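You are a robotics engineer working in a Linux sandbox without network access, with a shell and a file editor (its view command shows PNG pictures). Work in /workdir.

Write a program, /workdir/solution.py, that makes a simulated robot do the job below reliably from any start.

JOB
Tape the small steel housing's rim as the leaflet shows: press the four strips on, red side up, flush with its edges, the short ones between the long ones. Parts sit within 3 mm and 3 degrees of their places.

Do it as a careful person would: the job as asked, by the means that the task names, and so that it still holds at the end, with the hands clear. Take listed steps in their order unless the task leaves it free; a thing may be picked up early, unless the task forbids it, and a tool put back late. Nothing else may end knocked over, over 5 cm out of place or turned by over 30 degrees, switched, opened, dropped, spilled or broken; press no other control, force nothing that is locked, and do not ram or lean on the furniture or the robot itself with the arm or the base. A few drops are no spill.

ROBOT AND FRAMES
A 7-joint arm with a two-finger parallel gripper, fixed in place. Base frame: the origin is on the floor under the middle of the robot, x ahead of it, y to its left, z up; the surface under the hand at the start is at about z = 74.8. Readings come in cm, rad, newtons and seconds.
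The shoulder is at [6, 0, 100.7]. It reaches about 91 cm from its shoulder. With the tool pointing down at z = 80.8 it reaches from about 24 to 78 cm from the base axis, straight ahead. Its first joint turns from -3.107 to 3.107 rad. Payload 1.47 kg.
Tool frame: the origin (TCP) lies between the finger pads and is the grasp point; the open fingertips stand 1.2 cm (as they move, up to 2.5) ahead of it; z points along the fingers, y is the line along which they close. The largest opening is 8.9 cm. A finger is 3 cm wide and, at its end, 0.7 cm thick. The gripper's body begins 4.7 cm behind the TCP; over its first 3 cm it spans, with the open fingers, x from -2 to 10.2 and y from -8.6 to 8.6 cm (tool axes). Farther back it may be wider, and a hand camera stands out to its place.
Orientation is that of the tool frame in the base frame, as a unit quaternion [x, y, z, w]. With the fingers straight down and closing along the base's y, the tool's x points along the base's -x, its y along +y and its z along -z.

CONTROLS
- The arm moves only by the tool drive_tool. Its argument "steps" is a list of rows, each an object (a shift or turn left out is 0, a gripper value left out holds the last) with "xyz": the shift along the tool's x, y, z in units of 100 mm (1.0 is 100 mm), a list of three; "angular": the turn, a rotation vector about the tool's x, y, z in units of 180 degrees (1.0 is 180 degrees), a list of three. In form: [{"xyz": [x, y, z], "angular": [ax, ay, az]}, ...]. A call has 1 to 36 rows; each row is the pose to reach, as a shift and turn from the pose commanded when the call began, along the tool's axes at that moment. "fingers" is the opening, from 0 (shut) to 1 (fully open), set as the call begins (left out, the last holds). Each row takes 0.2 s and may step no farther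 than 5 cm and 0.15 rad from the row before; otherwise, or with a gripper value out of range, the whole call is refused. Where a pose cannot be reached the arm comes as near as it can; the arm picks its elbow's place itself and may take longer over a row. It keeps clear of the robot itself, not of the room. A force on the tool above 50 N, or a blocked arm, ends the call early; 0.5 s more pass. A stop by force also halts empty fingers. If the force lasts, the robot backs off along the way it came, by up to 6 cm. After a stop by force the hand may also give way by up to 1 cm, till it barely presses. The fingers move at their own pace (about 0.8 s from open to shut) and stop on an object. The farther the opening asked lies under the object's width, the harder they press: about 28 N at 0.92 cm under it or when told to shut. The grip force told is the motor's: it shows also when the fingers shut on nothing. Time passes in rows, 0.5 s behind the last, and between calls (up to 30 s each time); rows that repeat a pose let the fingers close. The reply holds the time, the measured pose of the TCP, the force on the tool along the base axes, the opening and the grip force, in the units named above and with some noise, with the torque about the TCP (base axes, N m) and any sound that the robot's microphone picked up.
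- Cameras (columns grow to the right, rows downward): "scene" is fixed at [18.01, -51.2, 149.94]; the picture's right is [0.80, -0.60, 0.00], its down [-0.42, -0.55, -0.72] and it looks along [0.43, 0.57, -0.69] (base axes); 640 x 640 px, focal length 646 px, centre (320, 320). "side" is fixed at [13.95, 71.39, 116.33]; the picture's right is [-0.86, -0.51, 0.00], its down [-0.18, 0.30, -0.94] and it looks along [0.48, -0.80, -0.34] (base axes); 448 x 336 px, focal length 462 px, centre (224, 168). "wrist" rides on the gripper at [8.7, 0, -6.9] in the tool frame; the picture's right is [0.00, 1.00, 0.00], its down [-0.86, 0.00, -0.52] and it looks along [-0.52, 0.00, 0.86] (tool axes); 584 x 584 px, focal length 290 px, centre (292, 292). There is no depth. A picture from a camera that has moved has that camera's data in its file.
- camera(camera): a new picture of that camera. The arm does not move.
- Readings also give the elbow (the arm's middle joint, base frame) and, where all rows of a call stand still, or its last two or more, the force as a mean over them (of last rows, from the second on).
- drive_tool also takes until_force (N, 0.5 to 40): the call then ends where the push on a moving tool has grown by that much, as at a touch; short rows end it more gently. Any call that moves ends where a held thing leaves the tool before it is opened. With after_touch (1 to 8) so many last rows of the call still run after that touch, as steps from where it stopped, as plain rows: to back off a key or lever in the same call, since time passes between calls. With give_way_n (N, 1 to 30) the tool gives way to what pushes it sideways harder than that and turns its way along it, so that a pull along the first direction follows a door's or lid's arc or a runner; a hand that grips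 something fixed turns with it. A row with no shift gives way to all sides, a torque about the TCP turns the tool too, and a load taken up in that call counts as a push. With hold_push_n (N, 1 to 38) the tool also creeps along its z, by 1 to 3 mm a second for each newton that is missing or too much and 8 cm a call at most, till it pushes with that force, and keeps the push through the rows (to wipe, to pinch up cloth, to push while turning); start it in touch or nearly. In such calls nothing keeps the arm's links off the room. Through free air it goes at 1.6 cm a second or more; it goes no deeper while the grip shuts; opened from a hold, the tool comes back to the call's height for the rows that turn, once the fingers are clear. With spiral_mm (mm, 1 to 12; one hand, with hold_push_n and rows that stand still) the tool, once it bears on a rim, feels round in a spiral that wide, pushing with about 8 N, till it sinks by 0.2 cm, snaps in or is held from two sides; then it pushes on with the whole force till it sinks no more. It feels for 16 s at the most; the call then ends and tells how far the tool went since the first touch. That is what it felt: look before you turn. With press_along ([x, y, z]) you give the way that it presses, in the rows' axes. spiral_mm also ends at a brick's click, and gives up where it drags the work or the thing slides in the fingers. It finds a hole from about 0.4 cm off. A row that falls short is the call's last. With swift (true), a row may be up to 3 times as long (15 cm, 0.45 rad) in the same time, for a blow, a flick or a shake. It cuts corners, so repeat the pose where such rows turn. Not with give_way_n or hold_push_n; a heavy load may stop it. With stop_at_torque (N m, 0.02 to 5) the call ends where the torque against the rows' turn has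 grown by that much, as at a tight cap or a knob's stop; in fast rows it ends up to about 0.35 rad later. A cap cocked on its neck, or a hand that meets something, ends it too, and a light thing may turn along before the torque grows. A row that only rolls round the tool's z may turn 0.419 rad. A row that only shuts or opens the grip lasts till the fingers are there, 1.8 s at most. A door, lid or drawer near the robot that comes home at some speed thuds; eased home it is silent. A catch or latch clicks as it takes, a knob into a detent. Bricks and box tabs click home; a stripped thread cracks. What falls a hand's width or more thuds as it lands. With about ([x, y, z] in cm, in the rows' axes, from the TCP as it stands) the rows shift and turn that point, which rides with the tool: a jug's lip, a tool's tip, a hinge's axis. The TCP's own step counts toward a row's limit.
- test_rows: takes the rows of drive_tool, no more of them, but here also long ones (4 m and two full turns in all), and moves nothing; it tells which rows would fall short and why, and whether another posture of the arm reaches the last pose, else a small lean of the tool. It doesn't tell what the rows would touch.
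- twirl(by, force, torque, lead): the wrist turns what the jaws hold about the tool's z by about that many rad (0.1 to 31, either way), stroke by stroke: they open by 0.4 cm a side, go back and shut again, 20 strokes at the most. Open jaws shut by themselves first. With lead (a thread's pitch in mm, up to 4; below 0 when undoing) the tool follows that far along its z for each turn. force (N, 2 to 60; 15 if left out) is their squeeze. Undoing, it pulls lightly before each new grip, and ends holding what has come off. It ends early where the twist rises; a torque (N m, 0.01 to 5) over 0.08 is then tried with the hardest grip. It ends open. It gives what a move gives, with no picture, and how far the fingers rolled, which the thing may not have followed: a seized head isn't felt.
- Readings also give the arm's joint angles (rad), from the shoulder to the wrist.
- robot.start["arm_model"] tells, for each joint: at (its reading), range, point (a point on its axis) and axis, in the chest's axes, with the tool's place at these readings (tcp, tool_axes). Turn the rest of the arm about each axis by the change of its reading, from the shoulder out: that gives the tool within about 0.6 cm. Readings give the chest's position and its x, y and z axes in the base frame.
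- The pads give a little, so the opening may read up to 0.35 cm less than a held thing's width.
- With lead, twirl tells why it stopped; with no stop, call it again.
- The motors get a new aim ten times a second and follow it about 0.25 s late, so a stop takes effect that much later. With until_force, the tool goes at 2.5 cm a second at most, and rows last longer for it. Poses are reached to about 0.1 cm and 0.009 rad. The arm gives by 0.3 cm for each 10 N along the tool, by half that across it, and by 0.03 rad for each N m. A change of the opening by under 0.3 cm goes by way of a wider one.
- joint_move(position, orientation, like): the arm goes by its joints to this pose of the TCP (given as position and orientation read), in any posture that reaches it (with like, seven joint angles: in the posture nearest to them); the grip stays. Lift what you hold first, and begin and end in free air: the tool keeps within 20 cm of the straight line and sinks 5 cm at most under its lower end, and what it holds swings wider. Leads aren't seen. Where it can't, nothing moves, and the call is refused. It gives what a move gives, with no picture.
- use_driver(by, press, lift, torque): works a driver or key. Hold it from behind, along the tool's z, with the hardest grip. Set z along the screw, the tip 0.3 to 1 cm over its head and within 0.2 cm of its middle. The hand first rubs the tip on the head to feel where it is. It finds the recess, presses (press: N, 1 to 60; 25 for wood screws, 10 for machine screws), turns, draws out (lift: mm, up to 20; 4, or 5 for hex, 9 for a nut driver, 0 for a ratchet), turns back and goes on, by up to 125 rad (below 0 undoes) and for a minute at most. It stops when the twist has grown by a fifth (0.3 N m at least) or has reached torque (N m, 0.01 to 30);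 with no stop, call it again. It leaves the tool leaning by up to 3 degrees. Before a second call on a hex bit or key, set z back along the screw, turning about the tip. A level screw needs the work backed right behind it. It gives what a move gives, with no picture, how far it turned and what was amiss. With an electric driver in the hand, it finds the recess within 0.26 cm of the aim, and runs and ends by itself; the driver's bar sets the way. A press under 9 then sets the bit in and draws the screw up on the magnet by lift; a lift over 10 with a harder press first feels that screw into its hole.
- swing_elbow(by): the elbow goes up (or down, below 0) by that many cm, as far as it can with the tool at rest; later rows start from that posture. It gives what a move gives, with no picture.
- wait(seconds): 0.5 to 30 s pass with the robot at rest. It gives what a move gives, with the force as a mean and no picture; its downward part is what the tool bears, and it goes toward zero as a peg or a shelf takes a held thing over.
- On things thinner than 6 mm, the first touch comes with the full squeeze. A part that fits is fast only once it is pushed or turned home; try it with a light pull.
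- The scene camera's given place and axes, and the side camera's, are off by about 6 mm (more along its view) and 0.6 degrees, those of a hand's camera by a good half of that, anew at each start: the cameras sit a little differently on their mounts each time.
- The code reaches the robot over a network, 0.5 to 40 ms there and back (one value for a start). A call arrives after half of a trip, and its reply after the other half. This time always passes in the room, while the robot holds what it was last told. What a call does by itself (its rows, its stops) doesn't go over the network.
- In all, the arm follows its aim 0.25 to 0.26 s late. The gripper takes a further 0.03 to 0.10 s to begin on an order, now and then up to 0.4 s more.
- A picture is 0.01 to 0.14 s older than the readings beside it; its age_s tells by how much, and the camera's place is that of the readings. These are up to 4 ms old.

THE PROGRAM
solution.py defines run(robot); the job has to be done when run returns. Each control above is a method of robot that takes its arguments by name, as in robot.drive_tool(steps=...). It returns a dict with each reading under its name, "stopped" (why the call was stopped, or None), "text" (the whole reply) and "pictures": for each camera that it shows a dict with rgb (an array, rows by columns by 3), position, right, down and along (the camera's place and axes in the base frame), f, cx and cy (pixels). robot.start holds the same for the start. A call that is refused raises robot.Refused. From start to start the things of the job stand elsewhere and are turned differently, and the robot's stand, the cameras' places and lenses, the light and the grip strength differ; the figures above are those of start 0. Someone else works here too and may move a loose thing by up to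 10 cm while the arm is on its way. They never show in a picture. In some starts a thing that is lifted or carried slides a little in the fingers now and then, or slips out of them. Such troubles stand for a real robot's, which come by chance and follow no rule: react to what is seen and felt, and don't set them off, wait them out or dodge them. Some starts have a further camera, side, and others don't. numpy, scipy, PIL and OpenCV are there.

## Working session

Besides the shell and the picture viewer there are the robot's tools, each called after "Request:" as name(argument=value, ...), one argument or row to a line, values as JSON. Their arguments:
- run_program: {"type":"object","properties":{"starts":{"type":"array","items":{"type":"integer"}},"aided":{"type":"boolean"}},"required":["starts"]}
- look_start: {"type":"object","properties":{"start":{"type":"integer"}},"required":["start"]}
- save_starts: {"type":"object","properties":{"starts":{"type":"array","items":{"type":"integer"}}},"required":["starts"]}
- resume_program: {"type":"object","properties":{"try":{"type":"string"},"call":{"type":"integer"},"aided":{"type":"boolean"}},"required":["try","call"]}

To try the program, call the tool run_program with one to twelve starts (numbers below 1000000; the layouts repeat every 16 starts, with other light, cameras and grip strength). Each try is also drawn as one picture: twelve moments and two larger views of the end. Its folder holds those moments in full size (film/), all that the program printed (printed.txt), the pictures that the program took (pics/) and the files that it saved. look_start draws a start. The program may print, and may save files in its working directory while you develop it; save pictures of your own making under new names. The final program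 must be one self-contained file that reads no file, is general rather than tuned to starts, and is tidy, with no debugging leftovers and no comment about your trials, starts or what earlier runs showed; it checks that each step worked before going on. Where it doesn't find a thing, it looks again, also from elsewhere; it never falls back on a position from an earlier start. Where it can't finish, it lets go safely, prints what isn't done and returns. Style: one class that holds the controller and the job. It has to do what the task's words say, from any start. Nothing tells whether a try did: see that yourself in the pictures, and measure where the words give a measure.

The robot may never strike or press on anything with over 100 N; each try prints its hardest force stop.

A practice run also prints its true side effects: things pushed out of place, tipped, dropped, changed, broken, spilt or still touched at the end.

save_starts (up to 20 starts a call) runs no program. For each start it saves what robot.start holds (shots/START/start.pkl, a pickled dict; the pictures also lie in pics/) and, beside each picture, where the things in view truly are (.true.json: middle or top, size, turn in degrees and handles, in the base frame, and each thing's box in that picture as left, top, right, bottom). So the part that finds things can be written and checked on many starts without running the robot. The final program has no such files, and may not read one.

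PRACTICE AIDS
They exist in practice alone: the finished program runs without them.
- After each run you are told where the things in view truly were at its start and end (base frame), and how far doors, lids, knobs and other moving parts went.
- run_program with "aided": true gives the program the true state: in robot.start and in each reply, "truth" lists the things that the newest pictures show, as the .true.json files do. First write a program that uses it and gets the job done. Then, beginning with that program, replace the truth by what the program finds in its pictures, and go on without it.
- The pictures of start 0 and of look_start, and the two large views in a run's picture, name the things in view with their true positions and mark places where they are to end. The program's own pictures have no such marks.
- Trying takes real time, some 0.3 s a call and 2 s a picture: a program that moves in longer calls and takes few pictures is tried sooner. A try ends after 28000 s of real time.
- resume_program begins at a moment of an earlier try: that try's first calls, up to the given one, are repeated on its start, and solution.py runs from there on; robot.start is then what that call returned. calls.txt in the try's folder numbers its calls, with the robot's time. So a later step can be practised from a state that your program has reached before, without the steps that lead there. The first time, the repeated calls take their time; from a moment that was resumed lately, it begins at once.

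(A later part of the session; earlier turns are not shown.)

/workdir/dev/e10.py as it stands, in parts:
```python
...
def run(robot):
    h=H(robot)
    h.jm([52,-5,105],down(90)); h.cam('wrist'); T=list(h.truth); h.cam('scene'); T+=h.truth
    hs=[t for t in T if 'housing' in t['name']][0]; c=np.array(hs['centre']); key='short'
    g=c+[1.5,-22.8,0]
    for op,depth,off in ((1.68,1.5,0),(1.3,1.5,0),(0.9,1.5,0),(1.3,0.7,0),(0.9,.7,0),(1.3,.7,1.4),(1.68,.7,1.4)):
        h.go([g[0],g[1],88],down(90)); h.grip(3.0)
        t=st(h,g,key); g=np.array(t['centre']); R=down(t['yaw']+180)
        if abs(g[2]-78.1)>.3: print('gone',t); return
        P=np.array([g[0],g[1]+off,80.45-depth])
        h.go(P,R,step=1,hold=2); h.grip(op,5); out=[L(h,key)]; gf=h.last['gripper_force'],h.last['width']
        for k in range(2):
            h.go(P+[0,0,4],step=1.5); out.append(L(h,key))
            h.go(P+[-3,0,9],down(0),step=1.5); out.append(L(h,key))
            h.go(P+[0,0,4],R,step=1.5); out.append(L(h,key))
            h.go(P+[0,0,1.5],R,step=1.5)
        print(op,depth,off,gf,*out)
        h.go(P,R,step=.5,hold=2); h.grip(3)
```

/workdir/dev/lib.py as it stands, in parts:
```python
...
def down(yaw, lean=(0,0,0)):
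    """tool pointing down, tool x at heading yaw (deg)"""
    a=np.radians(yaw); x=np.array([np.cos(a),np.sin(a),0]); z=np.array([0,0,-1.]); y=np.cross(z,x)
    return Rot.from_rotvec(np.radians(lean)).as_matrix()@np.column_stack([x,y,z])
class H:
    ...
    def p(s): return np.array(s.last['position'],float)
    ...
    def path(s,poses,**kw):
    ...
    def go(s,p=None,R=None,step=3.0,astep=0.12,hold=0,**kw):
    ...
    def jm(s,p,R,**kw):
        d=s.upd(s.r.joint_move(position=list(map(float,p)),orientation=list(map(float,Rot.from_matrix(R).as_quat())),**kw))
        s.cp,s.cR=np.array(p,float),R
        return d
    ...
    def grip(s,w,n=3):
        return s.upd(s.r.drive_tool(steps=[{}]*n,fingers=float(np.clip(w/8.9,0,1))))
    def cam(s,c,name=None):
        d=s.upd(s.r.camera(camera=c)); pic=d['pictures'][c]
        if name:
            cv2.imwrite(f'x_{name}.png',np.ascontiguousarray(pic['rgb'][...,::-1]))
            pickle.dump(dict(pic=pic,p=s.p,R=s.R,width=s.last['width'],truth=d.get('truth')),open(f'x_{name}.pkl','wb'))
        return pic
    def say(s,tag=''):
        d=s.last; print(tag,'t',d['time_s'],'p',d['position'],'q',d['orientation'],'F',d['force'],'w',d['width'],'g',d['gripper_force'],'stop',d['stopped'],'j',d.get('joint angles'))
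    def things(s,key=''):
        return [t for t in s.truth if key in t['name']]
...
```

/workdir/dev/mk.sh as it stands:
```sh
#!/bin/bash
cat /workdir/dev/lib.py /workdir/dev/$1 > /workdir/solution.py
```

Request:
run_program(
  starts=[0,4,1],
  aided=true,
)

```text
start 0: the program ran to its end; ended at 62 s after 50 calls; force stops 0; side effects: none; picture: runs/013_start0/film.png
truly, at the start (base frame, cm): long foam tape strip middle [58.9, 25.1, 77.7], turned -90.0 degrees; long foam tape strip middle [64.9, 23.5, 77.7], turned -90.0 degrees; short foam tape strip middle [58.8, -27.5, 78.1], turned -91.0 degrees; short foam tape strip middle [64.8, -27.9, 78.1], turned -88.0 degrees; small steel housing middle [57.3, -4.7, 78.7], turned -90.0 degrees
truly, at the end (base frame, cm): long foam tape strip middle [58.9, 25.1, 77.7], turned -90.0 degrees; long foam tape strip middle [64.9, 23.5, 77.7], turned -90.0 degrees; short foam tape strip middle [57.3, -28.7, 74.8], turned -149.0 degrees; short foam tape strip middle [64.8, -27.9, 78.1], turned -88.0 degrees; small steel housing middle [57.3, -4.7, 78.7], turned -90.0 degrees; taping leaflet middle [88.0, -10.5, 87.3], turned -93.0 degrees; tape roll middle [88.8, -47.0, 77.0], turned -40.0 degrees; tape roll middle [88.8, -46.7, 75.0], turned -90.0 degrees
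1.68 1.5 0 (4.7, 1.89) [1.4 1.7 t0] [0.1 1.0 t1] [0.1 1.0 t1] [-0.0 1.0 t1] [0.0 1.0 t1] [0.0 1.0 t1] [0.0 1.0 t0]
STOP stopped in row 14: the held thing left the tool; the commanded pose is now the measured one
1.3 1.5 0 (16.1, 1.86) [1.6 1.9 t0] [1.6 1.9 t0] [1.6 1.9 t1] [-5.9 -5.4 t0] [-5.8 -5.3 t0] [-10.9 -10.4 t0] [-5.8 -5.3 t0]
gone {'name': 'short foam tape strip', 'centre': [57.3, -28.7, 74.8], 'size': [11.4, 1.9, 0.2], 'yaw': -149.0, 'tilt': 0, 'foot_top_z': [74.6, 75.1]}

start 4: the program ran to its end; ended at 118 s after 94 calls; force stops 0; side effects: none; picture: runs/013_start4/film.png
truly, at the start (base frame, cm): long foam tape strip middle [58.9, 30.1, 77.7], turned -90.0 degrees; long foam tape strip middle [64.9, 28.5, 77.7], turned -90.0 degrees; short foam tape strip middle [58.8, -22.5, 78.1], turned -91.0 degrees; short foam tape strip middle [64.8, -22.9, 78.1], turned -88.0 degrees; small steel housing middle [57.3, 0.3, 78.7], turned -90.0 degrees
truly, at the end (base frame, cm): long foam tape strip middle [58.9, 30.1, 77.7], turned -90.0 degrees; long foam tape strip middle [64.9, 28.5, 77.7], turned -90.0 degrees; short foam tape strip middle [56.5, -21.2, 74.5], turned -178.0 degrees; short foam tape strip middle [64.8, -22.9, 78.1], turned -88.0 degrees; small steel housing middle [57.3, 0.3, 78.7], turned -90.0 degrees; taping leaflet middle [83.4, 0.2, 87.3], turned -90.0 degrees; tape roll middle [88.8, -42.0, 77.0], turned -40.0 degrees; tape roll middle [88.8, -41.7, 75.0], turned -90.0 degrees
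1.68 1.5 0 (3.6, 1.88) [1.4 1.9 t0] [1.4 1.9 t0] [1.5 1.9 t0] [1.5 2.0 t1] [1.5 2.0 t1] [1.5 1.9 t0] [1.5 1.9 t0]
1.3 1.5 0 (12.6, 1.86) [1.5 1.8 t1] [1.5 1.8 t1] [1.4 1.7 t1] [1.5 1.8 t1] [1.5 1.7 t1] [1.5 1.8 t1] [1.4 1.7 t1]
0.9 1.5 0 (19.6, 1.9) [1.3 1.6 t0] [1.3 1.6 t0] [1.4 1.7 t1] [1.3 1.6 t1] [1.4 1.7 t1] [1.3 1.6 t1] [1.3 1.6 t1]
STOP stopped in row 13: the held thing left the tool; the commanded pose is now the measured one
1.3 0.7 0 (13.3, 1.89) [0.6 0.9 t1] [0.7 1.0 t1] [-12.2 -11.1 t1] [-7.3 -6.2 t1] [-7.2 -6.1 t1] [-12.3 -11.2 t1] [-7.2 -6.1 t1]
gone {'name': 'short foam tape strip', 'centre': [56.5, -21.2, 74.5], 'size': [11.4, 1.9, 0.2], 'yaw': -178.0, 'tilt': 1, 'foot_top_z': [74.0, 75.1]}

start 1: the program ran to its end; ended at 193 s after 157 calls; force stops 0; side effects: none; picture: runs/013_start1/film.png
truly, at the start (base frame, cm): long foam tape strip middle [63.9, 20.1, 77.7], turned -90.0 degrees; long foam tape strip middle [69.9, 18.5, 77.7], turned -90.0 degrees; short foam tape strip middle [63.8, -32.5, 78.1], turned -91.0 degrees; short foam tape strip middle [69.8, -32.9, 78.1], turned -89.0 degrees
truly, at the end (base frame, cm): long foam tape strip middle [63.9, 20.1, 77.7], turned -90.0 degrees; long foam tape strip middle [69.9, 18.5, 77.7], turned -90.0 degrees; short foam tape strip middle [63.9, -32.2, 78.1], turned -91.0 degrees; short foam tape strip middle [69.8, -32.9, 78.1], turned -89.0 degrees; small steel housing middle [62.3, -9.7, 78.7], turned -90.0 degrees; taping leaflet middle [89.9, -4.7, 87.3], turned -97.0 degrees; tape roll middle [93.8, -52.0, 77.0], turned -40.0 degrees; tape roll middle [93.8, -51.7, 75.0], turned -90.0 degrees
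1.68 1.5 0 (5.7, 1.84) [1.5 1.8 t0] [0.2 1.1 t0] [0.2 1.2 t1] [-0.1 0.8 t0] [-0.1 0.8 t0] [-0.1 0.9 t0] [-0.0 0.9 t0]
1.3 1.5 0 (19.5, 1.87) [1.4 1.7 t0] [1.4 1.8 t1] [1.4 1.8 t0] [1.5 1.8 t1] [0.8 1.5 t0] [0.9 1.5 t0] [0.9 1.6 t1]
0.9 1.5 0 (25.9, 1.86) [1.5 1.8 t1] [1.6 1.8 t1] [1.5 1.8 t0] [1.5 1.8 t0] [1.5 1.8 t0] [1.6 1.8 t1] [1.5 1.8 t0]
1.3 0.7 0 (21.9, 1.88) [0.7 1.0 t1] [0.7 1.0 t1] [0.8 1.0 t1] [0.7 1.0 t1] [0.7 0.9 t1] [0.7 1.0 t1] [0.7 1.0 t1]
0.9 0.7 0 (25.5, 1.9) [0.6 0.9 t1] [0.6 0.9 t1] [0.6 0.9 t1] [0.6 1.0 t0] [0.6 0.9 t0] [0.6 0.9 t1] [0.6 0.9 t1]
1.3 0.7 1.4 (0.0, 1.19) [-0.3 -0.0 t1] [-4.3 -4.0 t1] [-9.2 -8.9 t1] [-4.3 -4.0 t1] [-4.3 -4.0 t1] [-9.1 -8.8 t1] [-4.2 -3.9 t1]
1.68 0.7 1.4 (0.0, 1.73) [-0.3 0.0 t1] [-4.3 -4.0 t1] [-9.2 -8.9 t1] [-4.2 -3.9 t1] [-4.2 -3.9 t1] [-9.2 -9.0 t1] [-4.2 -3.9 t1]
```

```bash
cd /workdir/dev && sed -e 's/for op,depth,off in .*/for op,depth,off in ((0.8,1.2,0),(0.8,1.2,0),(0.8,1.2,1.4),(0.0,1.2,0)):/' -e 's/P=np.array(\[g\[0\],g\[1\]+off,80.45-depth\])/P=np.array([g[0],g[1]+off,80.45-depth])/' e10.py > e11.py && sed -i 's/(0.8,1.2,1.4)/(0.8,0.6,0)/' e11.py && ./mk.sh e11.py
```

```text
(no output)
```

Request:
run_program(
  starts=[0,4,7,8,11,12,13],
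  aided=true,
)

```text
start 0: the program ran to its end; ended at 112 s after 91 calls; force stops 0; side effects: none; picture: runs/014_start0/film.png
truly, at the start (base frame, cm): long foam tape strip middle [58.9, 25.1, 77.7], turned -90.0 degrees; long foam tape strip middle [64.9, 23.5, 77.7], turned -90.0 degrees; short foam tape strip middle [58.8, -27.5, 78.1], turned -91.0 degrees; short foam tape strip middle [64.8, -27.9, 78.1], turned -88.0 degrees; small steel housing middle [57.3, -4.7, 78.7], turned -90.0 degrees
truly, at the end (base frame, cm): long foam tape strip middle [58.9, 25.1, 77.7], turned -90.0 degrees; long foam tape strip middle [64.9, 23.5, 77.7], turned -90.0 degrees; short foam tape strip middle [57.3, -27.2, 74.8], turned -163.0 degrees; short foam tape strip middle [64.8, -27.9, 78.1], turned -88.0 degrees; small steel housing middle [57.3, -4.7, 78.7], turned -90.0 degrees; taping leaflet middle [88.0, -10.5, 87.3], turned -93.0 degrees; tape roll middle [88.8, -47.0, 77.0], turned -40.0 degrees; tape roll middle [88.8, -46.7, 75.0], turned -90.0 degrees
0.8 1.2 0 (28.0, 1.89) [1.1 1.4 t1] [1.2 1.5 t1] [1.2 1.5 t0] [1.1 1.4 t0] [1.1 1.4 t0] [1.1 1.4 t1] [1.1 1.4 t1]
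0.8 1.2 0 (27.1, 1.89) [1.1 1.4 t0] [1.1 1.4 t0] [0.2 1.1 t0] [-0.2 0.9 t0] [-0.1 0.9 t0] [-0.2 0.8 t1] [-0.1 0.9 t0]
0.8 0.6 0 (27.7, 1.88) [0.5 0.8 t0] [0.5 0.8 t1] [-0.4 0.5 t0] [-0.3 0.6 t0] [-0.4 0.5 t0] [-0.4 0.5 t0] [-0.4 0.5 t0]
STOP stopped in row 13: the held thing left the tool; the commanded pose is now the measured one
0.0 1.2 0 (27.8, 1.9) [1.2 1.5 t0] [1.3 1.6 t0] [1.2 1.5 t0] [-6.0 -5.7 t0] [-6.1 -5.8 t0] [-11.0 -10.7 t0] [-6.1 -5.8 t0]

start 4: the program ran to its end; ended at 60 s after 50 calls; force stops 0; side effects: none; picture: runs/014_start4/film.png
truly, at the start (base frame, cm): long foam tape strip middle [58.9, 30.1, 77.7], turned -90.0 degrees; long foam tape strip middle [64.9, 28.5, 77.7], turned -90.0 degrees; short foam tape strip middle [58.8, -22.5, 78.1], turned -91.0 degrees; short foam tape strip middle [64.8, -22.9, 78.1], turned -88.0 degrees; small steel housing middle [57.3, 0.3, 78.7], turned -90.0 degrees
truly, at the end (base frame, cm): long foam tape strip middle [58.9, 30.1, 77.7], turned -90.0 degrees; long foam tape strip middle [64.9, 28.5, 77.7], turned -90.0 degrees; short foam tape strip middle [56.7, -23.3, 74.6], turned -157.0 degrees; short foam tape strip middle [64.8, -22.9, 78.1], turned -88.0 degrees; small steel housing middle [57.3, 0.3, 78.7], turned -90.0 degrees; taping leaflet middle [83.4, 0.2, 87.3], turned -90.0 degrees; tape roll middle [88.8, -42.0, 77.0], turned -40.0 degrees; tape roll middle [88.8, -41.7, 75.0], turned -90.0 degrees
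0.8 1.2 0 (20.6, 1.89) [1.2 1.5 t0] [1.3 1.5 t0] [1.3 1.6 t1] [1.3 1.5 t1] [1.3 1.6 t1] [1.2 1.5 t1] [1.2 1.5 t1]
STOP stopped in row 12: the held thing left the tool; the commanded pose is now the measured one
0.8 1.2 0 (20.8, 1.89) [1.1 1.4 t0] [1.2 1.5 t0] [-10.7 -9.7 t1] [-6.7 -5.7 t1] [-6.5 -5.5 t1] [-11.6 -10.6 t1] [-6.6 -5.6 t1]
gone {'name': 'short foam tape strip', 'centre': [56.7, -23.3, 74.6], 'size': [11.4, 1.9, 0.2], 'yaw': -157.0, 'tilt': 1, 'foot_top_z': [74.1, 75.1]}

start 7: the program ran to its end; ended at 62 s after 50 calls; force stops 0; side effects: none; picture: runs/014_start7/film.png
truly, at the start (base frame, cm): long foam tape strip middle [58.9, 20.1, 77.7], turned -90.0 degrees; long foam tape strip middle [64.9, 18.5, 77.7], turned -90.0 degrees; short foam tape strip middle [58.8, -32.5, 78.1], turned -91.0 degrees; short foam tape strip middle [64.8, -32.9, 78.1], turned -88.0 degrees; small steel housing middle [57.3, -9.7, 78.7], turned -90.0 degrees; taping leaflet middle [89.0, -17.2, 87.3], turned -93.0 degrees
truly, at the end (base frame, cm): long foam tape strip middle [58.9, 20.1, 77.7], turned -90.0 degrees; long foam tape strip middle [64.9, 18.5, 77.7], turned -90.0 degrees; short foam tape strip middle [57.9, -34.1, 74.8], turned -156.0 degrees; short foam tape strip middle [64.8, -32.9, 78.1], turned -88.0 degrees; small steel housing middle [57.3, -9.7, 78.7], turned -90.0 degrees; taping leaflet middle [89.0, -17.2, 87.3], turned -93.0 degrees; tape roll middle [88.8, -52.0, 77.0], turned -40.0 degrees; tape roll middle [88.8, -51.7, 75.0], turned -90.0 degrees
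0.8 1.2 0 (20.9, 1.88) [1.2 1.5 t0] [1.2 1.5 t0] [0.3 1.2 t1] [0.3 1.2 t1] [0.3 1.3 t1] [0.2 1.2 t1] [0.3 1.2 t0]
STOP stopped in row 13: the held thing left the tool; the commanded pose is now the measured one
0.8 1.2 0 (21.1, 1.85) [1.3 1.5 t0] [1.3 1.5 t0] [0.1 1.1 t0] [-6.2 -5.7 t0] [-6.2 -5.7 t0] [-11.2 -10.7 t0] [-6.1 -5.6 t0]
gone {'name': 'short foam tape strip', 'centre': [57.9, -34.1, 74.8], 'size': [11.4, 1.9, 0.2], 'yaw': -156.0, 'tilt': 0, 'foot_top_z': [74.6, 75.1]}

start 8: the program ran to its end; ended at 112 s after 91 calls; force stops 0; side effects: none; picture: runs/014_start8/film.png
truly, at the start (base frame, cm): long foam tape strip middle [58.9, 30.1, 77.7], turned -90.0 degrees; long foam tape strip middle [64.9, 28.5, 77.7], turned -90.0 degrees; short foam tape strip middle [58.8, -22.5, 78.1], turned -91.0 degrees; short foam tape strip middle [64.8, -22.9, 78.1], turned -88.0 degrees; small steel housing middle [57.3, 0.3, 78.7], turned -90.0 degrees
truly, at the end (base frame, cm): long foam tape strip middle [58.9, 30.1, 77.7], turned -90.0 degrees; long foam tape strip middle [64.9, 28.5, 77.7], turned -90.0 degrees; short foam tape strip middle [58.8, -22.5, 78.1], turned -91.0 degrees; short foam tape strip middle [64.8, -22.9, 78.1], turned -88.0 degrees; small steel housing middle [57.3, 0.3, 78.7], turned -90.0 degrees; taping leaflet middle [87.4, -4.7, 87.3], turned -91.0 degrees; tape roll middle [88.8, -42.0, 77.0], turned -40.0 degrees; tape roll middle [88.8, -41.7, 75.0], turned -90.0 degrees
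0.8 1.2 0 (24.9, 1.88) [1.3 1.5 t0] [1.2 1.5 t0] [1.2 1.5 t0] [1.3 1.6 t1] [1.2 1.5 t0] [1.3 1.6 t1] [1.2 1.5 t0]
0.8 1.2 0 (25.0, 1.89) [1.1 1.4 t0] [1.2 1.4 t0] [1.2 1.5 t1] [1.2 1.4 t1] [1.2 1.5 t1] [1.2 1.5 t1] [1.2 1.5 t1]
0.8 0.6 0 (24.7, 1.89) [0.5 0.8 t0] [0.6 0.9 t0] [0.5 0.8 t0] [0.6 0.9 t0] [0.6 0.9 t0] [0.6 0.9 t0] [0.6 0.8 t0]
0.0 1.2 0 (24.7, 1.88) [1.1 1.4 t0] [1.1 1.4 t0] [1.1 1.4 t0] [1.2 1.5 t0] [1.2 1.5 t0] [1.2 1.5 t0] [1.1 1.4 t0]

start 11: the program ran to its end; ended at 114 s after 91 calls; force stops 0; side effects: none; picture: runs/014_start11/film.png
truly, at the start (base frame, cm): long foam tape strip middle [58.9, 30.1, 77.7], turned -90.0 degrees; long foam tape strip middle [64.9, 28.5, 77.7], turned -90.0 degrees; short foam tape strip middle [58.8, -22.5, 78.1], turned -91.0 degrees; short foam tape strip middle [64.8, -22.9, 78.1], turned -89.0 degrees; small steel housing middle [57.3, 0.3, 78.7], turned -90.0 degrees
truly, at the end (base frame, cm): long foam tape strip middle [58.9, 30.1, 77.7], turned -90.0 degrees; long foam tape strip middle [64.9, 28.5, 77.7], turned -90.0 degrees; short foam tape strip middle [58.8, -22.2, 78.1], turned -91.0 degrees; short foam tape strip middle [64.8, -22.9, 78.1], turned -89.0 degrees; small steel housing middle [57.3, 0.3, 78.7], turned -90.0 degrees; taping leaflet middle [84.3, -0.8, 87.3], turned -97.0 degrees; tape roll middle [88.8, -42.0, 77.0], turned -40.0 degrees; tape roll middle [88.8, -41.7, 75.0], turned -90.0 degrees
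0.8 1.2 0 (27.9, 1.89) [1.3 1.5 t1] [1.3 1.6 t1] [1.2 1.5 t1] [1.3 1.6 t1] [1.3 1.5 t1] [1.3 1.6 t0] [1.2 1.5 t1]
0.8 1.2 0 (27.8, 1.87) [1.1 1.4 t1] [1.2 1.5 t1] [1.1 1.4 t1] [1.2 1.5 t1] [1.2 1.4 t1] [1.1 1.4 t1] [1.1 1.4 t1]
0.8 0.6 0 (27.2, 1.87) [0.5 0.8 t1] [0.6 0.9 t1] [0.6 0.9 t1] [0.6 0.9 t1] [0.6 0.9 t1] [0.6 0.8 t1] [0.5 0.8 t1]
0.0 1.2 0 (28.5, 1.9) [1.2 1.5 t1] [1.2 1.5 t1] [1.2 1.5 t1] [1.2 1.5 t1] [1.2 1.5 t1] [1.2 1.5 t1] [1.2 1.5 t1]

start 12: the program ran to its end; ended at 111 s after 91 calls; force stops 0; side effects: none; picture: runs/014_start12/film.png
truly, at the start (base frame, cm): long foam tape strip middle [58.9, 20.1, 77.7], turned -90.0 degrees; long foam tape strip middle [64.9, 18.5, 77.7], turned -90.0 degrees; short foam tape strip middle [58.8, -32.5, 78.1], turned -91.0 degrees; short foam tape strip middle [64.8, -32.9, 78.1], turned -88.0 degrees; small steel housing middle [57.3, -9.7, 78.7], turned -90.0 degrees
truly, at the end (base frame, cm): long foam tape strip middle [58.9, 20.1, 77.7], turned -90.0 degrees; long foam tape strip middle [64.9, 18.5, 77.7], turned -90.0 degrees; short foam tape strip middle [58.7, -32.6, 78.1], turned -91.0 degrees; short foam tape strip middle [64.8, -32.9, 78.1], turned -88.0 degrees; small steel housing middle [57.3, -9.7, 78.7], turned -90.0 degrees; taping leaflet middle [87.0, -19.1, 87.3], turned -90.0 degrees; tape roll middle [88.8, -52.0, 77.0], turned -40.0 degrees; tape roll middle [88.8, -51.7, 75.0], turned -90.0 degrees
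0.8 1.2 0 (28.2, 1.88) [1.2 1.5 t0] [1.2 1.5 t1] [1.2 1.5 t1] [1.2 1.5 t1] [1.2 1.5 t1] [1.1 1.4 t0] [1.1 1.4 t0]
0.8 1.2 0 (28.0, 1.9) [1.1 1.4 t0] [1.2 1.4 t0] [1.1 1.4 t0] [1.2 1.4 t0] [1.2 1.4 t0] [1.2 1.4 t0] [1.2 1.5 t0]
0.8 0.6 0 (28.4, 1.86) [0.5 0.8 t0] [0.6 0.8 t0] [0.5 0.8 t0] [0.6 0.9 t0] [0.6 0.9 t0] [0.6 0.9 t0] [0.6 0.9 t0]
0.0 1.2 0 (27.6, 1.86) [1.2 1.5 t0] [1.2 1.5 t0] [1.2 1.5 t1] [1.2 1.5 t1] [1.2 1.5 t1] [1.2 1.5 t1] [1.2 1.4 t1]

start 13: the program ran to its end; ended at 113 s after 91 calls; force stops 0; side effects: none; picture: runs/014_start13/film.png
truly, at the start (base frame, cm): long foam tape strip middle [58.9, 30.1, 77.7], turned -90.0 degrees; long foam tape strip middle [64.9, 28.5, 77.7], turned -90.0 degrees; short foam tape strip middle [58.8, -22.5, 78.1], turned -91.0 degrees; short foam tape strip middle [64.8, -22.9, 78.1], turned -88.0 degrees; small steel housing middle [57.3, 0.3, 78.7], turned -90.0 degrees
truly, at the end (base frame, cm): long foam tape strip middle [58.9, 30.1, 77.7], turned -90.0 degrees; long foam tape strip middle [64.9, 28.5, 77.7], turned -90.0 degrees; short foam tape strip middle [58.7, -21.9, 78.1], turned -91.0 degrees; short foam tape strip middle [64.8, -22.9, 78.1], turned -88.0 degrees; small steel housing middle [57.3, 0.3, 78.7], turned -90.0 degrees; tape roll middle [88.8, -42.0, 77.0], turned -40.0 degrees; tape roll middle [88.8, -41.7, 75.0], turned -90.0 degrees; taping leaflet middle [85.5, 7.8, 87.3], turned -99.0 degrees
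0.8 1.2 0 (28.3, 1.88) [1.2 1.4 t0] [1.2 1.5 t0] [1.1 1.4 t0] [1.2 1.3 t0] [1.2 1.4 t0] [1.1 1.4 t0] [1.1 1.4 t1]
0.8 1.2 0 (27.8, 1.89) [1.2 1.4 t0] [1.1 1.4 t0] [1.1 1.4 t1] [1.1 1.4 t0] [1.2 1.5 t1] [1.1 1.4 t0] [1.0 1.3 t1]
0.8 0.6 0 (28.1, 1.87) [0.5 0.8 t1] [0.6 0.9 t1] [0.6 0.8 t1] [0.6 0.8 t1] [0.5 0.8 t1] [0.5 0.8 t1] [0.5 0.8 t1]
0.0 1.2 0 (27.9, 1.89) [1.2 1.5 t1] [1.3 1.6 t1] [1.3 1.6 t1] [1.2 1.5 t1] [1.2 1.5 t1] [1.2 1.5 t1] [1.2 1.5 t1]
```

```bash
cd /workdir/dev && cat > e12.py <<'E'
def st(h,near,key):
    h.cam('wrist'); ts=h.things(key)
    return min(ts,key=lambda t:np.linalg.norm(np.array(t['centre'][:2])-near[:2])) if ts else None
def L(h,key):
    t=st(h,h.p,key); d=h.last
    if t is None: return 'none'
    z=np.array(t['foot_top_z'])-h.p[2]+2.5
    return f"[{z[0]:.2f} {z[1]:.2f} t{t['tilt']} w{d['width']} g{d['gripper_force']}]"
def run(robot):
    h=H(robot); rng=np.random.default_rng(0)
    h.jm([55,0,95],down(90),like=[0,0.2,0,1.8,0,1.2,-1.57]); h.say()
    for k in range(6):
        T=np.array([55,0,90])+rng.uniform(-4,4,3); h.go(T,hold=k%2*3); es=[h.p-T]
        for i in range(4):
            h.path([(h.cp-(h.p-T),h.cR)]*2); es.append(h.p-T)
        print(' '.join(str(np.round(e*10,1)) for e in es)); h.go(T+[0,0,0])
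    h.go([60,25,90]); h.go([69.9,28.5,83]); h.say(); 
    rows=[{'xyz':[0,0,-0.15*i]} for i in range(1,11)]
    d=robot.test_rows(steps=rows); print({k:v for k,v in d.items()})
    d=h.go([69.9,28.5,98],step=1.5); h.say(); print(d['text'][:330]); h.cp=h.p
    h.go([55,0,92]); h.say()
    # put a short strip on the bench, pick it again
    g=np.array([58.8,-22.5,78.1]); h.go([g[0],g[1],88]); h.grip(3); h.go([g[0],g[1],79.6],step=1); h.grip(1.0,4); h.go(h.cp+[0,0,3]); h.go([42,-15,82]); h.go([42,-15,77.5],step=1); h.go([42,-15,76],step=.1,until_force=3); print('bench',h.p)
    h.grip(3); h.go(h.cp+[0,0,4])
    for op,up,off in ((1.6,0,0),(1.0,0,0),(1.6,0,1.4),(1.0,0,1.4),(1.3,0.0,0)):
        t=st(h,h.p,'short'); g=np.array(t['centre']); h.go([g[0],g[1]+off,77.3],down(t['yaw']+180),step=1); h.go([g[0],g[1]+off,76],step=.1,until_force=3); z=h.p[2]
        h.grip(op,4); a=L(h,'short'); f=h.last['force']; h.go(h.cp+[0,0,4],step=1); b=L(h,'short'); h.go(h.cp+[0,5,0]); h.go(h.cp+[0,-5,0]); print(op,off,z,f,a,b,L(h,'short'))
        h.go(h.cp-[0,0,3.5]); h.grip(3); h.go(h.cp+[0,0,4])
    h.grip(2); h.cam('scene','s1'); h.cam('side','s2'); h.go([42,-15,95],down(0)); h.cam('scene','s3'); h.cam('side','s4'); h.go(h.cp,down(45)); h.cam('scene','s5'); h.cam('side','s6')
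E
./mk.sh e12.py
```

```text
(no output)
```

Request:
run_program(
  starts=[8],
  aided=true,
)

```text
start 8: the program ran to its end; ended at 133 s after 126 calls; force stops 0; side effects: none; picture: runs/015_start8/film.png
truly, at the start (base frame, cm): long foam tape strip middle [58.9, 30.1, 77.7], turned -90.0 degrees; long foam tape strip middle [64.9, 28.5, 77.7], turned -90.0 degrees; short foam tape strip middle [58.8, -22.5, 78.1], turned -91.0 degrees; short foam tape strip middle [64.8, -22.9, 78.1], turned -88.0 degrees; small steel housing middle [57.3, 0.3, 78.7], turned -90.0 degrees
truly, at the end (base frame, cm): long foam tape strip middle [58.9, 30.1, 77.7], turned -90.0 degrees; long foam tape strip middle [64.9, 28.5, 77.7], turned -90.0 degrees; short foam tape strip middle [42.0, -14.9, 74.1], turned -90.0 degrees; short foam tape strip middle [64.8, -22.9, 78.1], turned -88.0 degrees; small steel housing middle [57.3, 0.3, 78.7], turned -90.0 degrees
9 cm and 0.0 rad; no clear posture reaches the last pose from here; it does with the tool turned by [0.192, -0.192, 0.0] rad about the base axes)', 'would fall short': 'row 8, 9, 10 (row 8: the arm is stretched; short by 0.9 cm and 0.0 rad; no clear posture reaches the last pose from here; it does with the tool turned by [0.192, -0.192, 0.0] rad about the base axes)', 'truth': [{'name': 'long foam tape strip', 'centre': [58.9, 30.1, 77.7], 'size': [23.8, 1.9, 0.2], 'yaw': -90.0, 'tilt': 7, 'foot_top_z': [74.8, 80.7]}, {'name': 'long foam tape strip', 'centre': [64.9, 28.5, 77.7], 'size': [23.8, 1.9, 0.2], 'yaw': -90.0, 'tilt': 7, 'foot_top_z': [74.8, 80.7]}, {'name': 'short foam tape strip', 'centre': [58.8, -22.5, 78.1], 'size': [11.4, 1.9, 0.2], 'yaw': -91.0, 'tilt':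 0, 'foot_top_z': [77.9, 78.2]}, {'name': 'short foam tape strip', 'centre': [64.8, -22.9, 78.1], 'size': [11.4, 1.9, 0.2], 'yaw': -88.0, 'tilt': 0, 'foot_top_z': [77.9, 78.2]}, {'name': 'small steel housing', 'centre': [57.3, 0.3, 78.7], 'size': [24.0, 16.0, 7.0], 'yaw': -90.0, 'tilt': 0, 'foot_top_z': [75.2, 82.2]}, {'name': 'taping leaflet', 'centre': [87.4, -4.7, 87.3], 'size': [42.0, 19.3, 26.5], 'yaw': -91.0, 'tilt': 0, 'foot_top_z': [74.0, 100.5]}], 'pictures': {}}
 t 45.8 p [69.9, 28.56, 94.17] q [0.707, 0.707, 0.002, 0.001] F [-0.3, -0.6, 0.3] w 8.89 g 0.0 stop None j [0.377, 1.115, 0.215, 0.398, -0.194, 1.632, -1.112]
time_s: 45.8
position: [69.9, 28.56, 94.17]
orientation: [0.707, 0.707, 0.002, 0.001]
force: [-0.3, -0.6, 0.3]
moment: [0.01, -0.01, -0.03]
width: 8.89
gripper_force: 0.0
joint angles: [0.377, 1.115, 0.215, 0.398, -0.194, 1.632, -1.112]
elbow: [32.14, 11.24, 108.91]
out of reach, approached as far as the arm can: row 8 (row 8: t
 t 48.6 p [54.9, 0.03, 92.02] q [0.707, 0.708, 0.003, 0.001] F [0.3, -0.2, -0.1] w 8.89 g 0.0 stop None j [-0.18, 0.112, 0.185, 2.051, -0.021, 0.977, -1.559]
bench [ 42.02 -14.97  76.53]
1.6 0 76.51 [1.5, -0.2, 0.2] [-0.21 -0.01 t0 w1.55 g0.0] [-4.21 -4.01 t0 w1.55 g0.0] [-4.22 -4.02 t0 w1.55 g0.0]
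1.0 0 76.5 [-0.8, -1.0, 4.6] [-0.20 0.00 t0 w0.99 g0.6] [-3.99 -3.79 t0 w0.91 g0.0] [-3.95 -3.75 t0 w0.91 g0.1]
1.6 1.4 76.51 [0.1, -1.3, 4.0] [-0.19 0.01 t0 w1.62 g0.1] [-4.01 -3.81 t0 w1.62 g0.0] [-3.97 -3.77 t0 w1.62 g0.1]
1.0 1.4 76.49 [-1.2, 0.2, 4.2] [-0.22 -0.02 t0 w1.01 g0.4] [-3.98 -3.78 t0 w1.01 g0.0] [-3.98 -3.78 t0 w1.01 g0.0]
1.3 0 76.5 [-1.7, -0.3, 4.1] [-0.23 -0.03 t0 w1.32 g0.5] [-4.02 -3.82 t0 w1.32 g0.0] [-3.96 -3.76 t0 w1.32 g0.0]
```

```bash
cd /workdir; head -8 runs/015_start8/printed.txt | cut -c1-220
```

```text
 t 5.6 p [54.96, -0.02, 94.98] q [0.706, 0.708, 0.001, -0.001] F [-0.9, 0.2, -0.6] w 8.89 g 0.1 stop None j [-0.159, 0.084, 0.162, 1.993, -0.01, 1.065, -1.564]
[ 0.4 -0.8  0.4] [-0.5  0.4 -0.7] [ 0.1 -0.2  0.5] [ 0.1 -0.1 -0.9] [ 0.3 -0.2  0.3]
[-0.   0.4 -0.3] [ 0.8 -0.4  0.4] [-0.5  0.3 -0.6] [ 0.7 -0.2  0.5] [-0.4 -0.3 -0.3]
[0.4 0.5 0. ] [-0.   0.3 -0.4] [-0.5 -0.7  0.5] [ 0.8 -0.3 -0.5] [-0.2  0.4 -0.4]
[ 0.3  0.  -0.8] [0.2 0.1 0.4] [0.2 0.1 0.3] [0.2 0.1 0.3] [-0.8 -0.1 -0.1]
[-0.5  1.4  0.8] [ 0.5 -0.8 -0.8] [0. 1. 0.] [ 0.2 -0.3  0. ] [ 0.2 -0.3  0.1]
[-0.5  0.9 -0.2] [ 0.2  0.3 -0.1] [ 0.2  0.4 -0. ] [ 0.6 -1.  -0.3] [-0.2  0.8 -0. ]
 t 43.6 p [69.88, 28.55, 82.95] q [0.707, 0.707, -0.001, -0.001] F [0.0, -0.2, -0.6] w 8.89 g 0.0 stop None j [0.3, 1.023, 0.251, 0.902, -0.225, 1.243, -1.063]
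```

```bash
cd /workdir; ls; ls dev; cat dev/lib.py; cat dev/mk.sh; cat dev/e12.py; cat dev/geo.py
```

```text
all_scene.png
all_wrist.png
dev
leaf.png
m.py
pics
runs
shots
solution.py
start0
v.png
e1.py
e10.py
e11.py
e12.py
e2.py
e3.py
e4.py
e5.py
e6.py
e7.py
e8.py
e9.py
geo.py
lib.py
mk.sh
mont.py
import numpy as np, cv2, pickle, json
from scipy.spatial.transform import Rotation as Rot
np.set_printoptions(precision=3,suppress=True,linewidth=200)
def down(yaw, lean=(0,0,0)):
    """tool pointing down, tool x at heading yaw (deg)"""
    a=np.radians(yaw); x=np.array([np.cos(a),np.sin(a),0]); z=np.array([0,0,-1.]); y=np.cross(z,x)
    return Rot.from_rotvec(np.radians(lean)).as_matrix()@np.column_stack([x,y,z])
class H:
    def __init__(s,robot):
        s.r=robot; s.last=robot.start; s.truth=robot.start.get('truth'); s.n=0; s.cp,s.cR=s.p,s.R
    def upd(s,d):
        if 'position' in d: s.last=d
        if d.get('truth'): s.truth=d['truth']
        return d
    @property
    def p(s): return np.array(s.last['position'],float)
    @property
    def R(s): return Rot.from_quat(s.last['orientation']).as_matrix()
    def path(s,poses,**kw):
        p0,R0=s.cp,s.cR
        rows=[{'xyz':list(map(float,R0.T@(np.array(p)-p0)/10)),'angular':list(map(float,Rot.from_matrix(R0.T@R).as_rotvec()/np.pi))} for p,R in poses]
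        d=s.upd(s.r.drive_tool(steps=rows,**kw))
        if d['stopped']:
            s.cp,s.cR=s.p,s.R
            if 'as much as was asked' not in d['stopped']: print('STOP',d['stopped'])
        else: s.cp,s.cR=np.array(poses[-1][0],float),poses[-1][1]
        return d
    def go(s,p=None,R=None,step=3.0,astep=0.12,hold=0,**kw):
        p=s.cp if p is None else np.array(p,float); R=s.cR if R is None else R
        while True:
            p0,R0=s.cp,s.cR; rv=Rot.from_matrix(R0.T@R).as_rotvec()
            n=max(1,int(np.ceil(np.linalg.norm(p-p0)/step)),int(np.ceil(np.linalg.norm(rv)/astep)))
            m=min(n,36-hold)
            poses=[(p0+(p-p0)*i/n,R0@Rot.from_rotvec(rv*i/n).as_matrix()) for i in range(1,m+1)]
            if m==n: poses+=[poses[-1]]*hold
            d=s.path(poses,**kw)
            if m==n or d['stopped']: return d
    def jm(s,p,R,**kw):
        d=s.upd(s.r.joint_move(position=list(map(float,p)),orientation=list(map(float,Rot.from_matrix(R).as_quat())),**kw))
        s.cp,s.cR=np.array(p,float),R
        return d
    def err(s): return np.r_[s.p-s.cp,np.degrees(Rot.from_matrix(s.R@s.cR.T).as_rotvec())]
    def grip(s,w,n=3):
        return s.upd(s.r.drive_tool(steps=[{}]*n,fingers=float(np.clip(w/8.9,0,1))))
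    def cam(s,c,name=None):
        d=s.upd(s.r.camera(camera=c)); pic=d['pictures'][c]
        if name:
            cv2.imwrite(f'x_{name}.png',np.ascontiguousarray(pic['rgb'][...,::-1]))
            pickle.dump(dict(pic=pic,p=s.p,R=s.R,width=s.last['width'],truth=d.get('truth')),open(f'x_{name}.pkl','wb'))
        return pic
    def say(s,tag=''):
        d=s.last; print(tag,'t',d['time_s'],'p',d['position'],'q',d['orientation'],'F',d['force'],'w',d['width'],'g',d['gripper_force'],'stop',d['stopped'],'j',d.get('joint angles'))
    def things(s,key=''):
        return [t for t in s.truth if key in t['name']]
    def tsay(s,key='strip'):
        for t in s.things(key): print('    ',t['name'][:5],t['centre'],t['size'],t['yaw'],t['tilt'],t['foot_top_z'])
#!/bin/bash
cat /workdir/dev/lib.py /workdir/dev/$1 > /workdir/solution.py
def st(h,near,key):
    h.cam('wrist'); ts=h.things(key)
    return min(ts,key=lambda t:np.linalg.norm(np.array(t['centre'][:2])-near[:2])) if ts else None
def L(h,key):
    t=st(h,h.p,key); d=h.last
    if t is None: return 'none'
    z=np.array(t['foot_top_z'])-h.p[2]+2.5
    return f"[{z[0]:.2f} {z[1]:.2f} t{t['tilt']} w{d['width']} g{d['gripper_force']}]"
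def run(robot):
    h=H(robot); rng=np.random.default_rng(0)
    h.jm([55,0,95],down(90),like=[0,0.2,0,1.8,0,1.2,-1.57]); h.say()
    for k in range(6):
        T=np.array([55,0,90])+rng.uniform(-4,4,3); h.go(T,hold=k%2*3); es=[h.p-T]
        for i in range(4):
            h.path([(h.cp-(h.p-T),h.cR)]*2); es.append(h.p-T)
        print(' '.join(str(np.round(e*10,1)) for e in es)); h.go(T+[0,0,0])
    h.go([60,25,90]); h.go([69.9,28.5,83]); h.say(); 
    rows=[{'xyz':[0,0,-0.15*i]} for i in range(1,11)]
    d=robot.test_rows(steps=rows); print({k:v for k,v in d.items()})
    d=h.go([69.9,28.5,98],step=1.5); h.say(); print(d['text'][:330]); h.cp=h.p
    h.go([55,0,92]); h.say()
    # put a short strip on the bench, pick it again
    g=np.array([58.8,-22.5,78.1]); h.go([g[0],g[1],88]); h.grip(3); h.go([g[0],g[1],79.6],step=1); h.grip(1.0,4); h.go(h.cp+[0,0,3]); h.go([42,-15,82]); h.go([42,-15,77.5],step=1); h.go([42,-15,76],step=.1,until_force=3); print('bench',h.p)
    h.grip(3); h.go(h.cp+[0,0,4])
    for op,up,off in ((1.6,0,0),(1.0,0,0),(1.6,0,1.4),(1.0,0,1.4),(1.3,0.0,0)):
        t=st(h,h.p,'short'); g=np.array(t['centre']); h.go([g[0],g[1]+off,77.3],down(t['yaw']+180),step=1); h.go([g[0],g[1]+off,76],step=.1,until_force=3); z=h.p[2]
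        h.grip(op,4); a=L(h,'short'); f=h.last['force']; h.go(h.cp+[0,0,4],step=1); b=L(h,'short'); h.go(h.cp+[0,5,0]); h.go(h.cp+[0,-5,0]); print(op,off,z,f,a,b,L(h,'short'))
        h.go(h.cp-[0,0,3.5]); h.grip(3); h.go(h.cp+[0,0,4])
    h.grip(2); h.cam('scene','s1'); h.cam('side','s2'); h.go([42,-15,95],down(0)); h.cam('scene','s3'); h.cam('side','s4'); h.go(h.cp,down(45)); h.cam('scene','s5'); h.cam('side','s6')
import numpy as np, pickle, cv2
np.set_printoptions(precision=2,suppress=True,linewidth=200)
def load(f): return pickle.load(open(f,'rb'))
def ray(pic,u,v):
    return np.array(pic['along'])+np.multiply.outer((np.asarray(u)-pic['cx'])/pic['f'],pic['right'])+np.multiply.outer((np.asarray(v)-pic['cy'])/pic['f'],pic['down'])
def hit(pic,u,v,ax,val):
    r=ray(pic,u,v); t=(val-pic['position'][ax])/r[...,ax]; return pic['position']+r*t[...,None]
def proj(pic,P):
    d=np.asarray(P)-pic['position']; z=d@pic['along']; return np.stack([pic['cx']+pic['f']*(d@pic['right'])/z,pic['cy']+pic['f']*(d@pic['down'])/z],-1)
def red(rgb):
    r=rgb.astype(float); return (r[...,0]-np.maximum(r[...,1],r[...,2]))/(r[...,0]+10)>0.35
```

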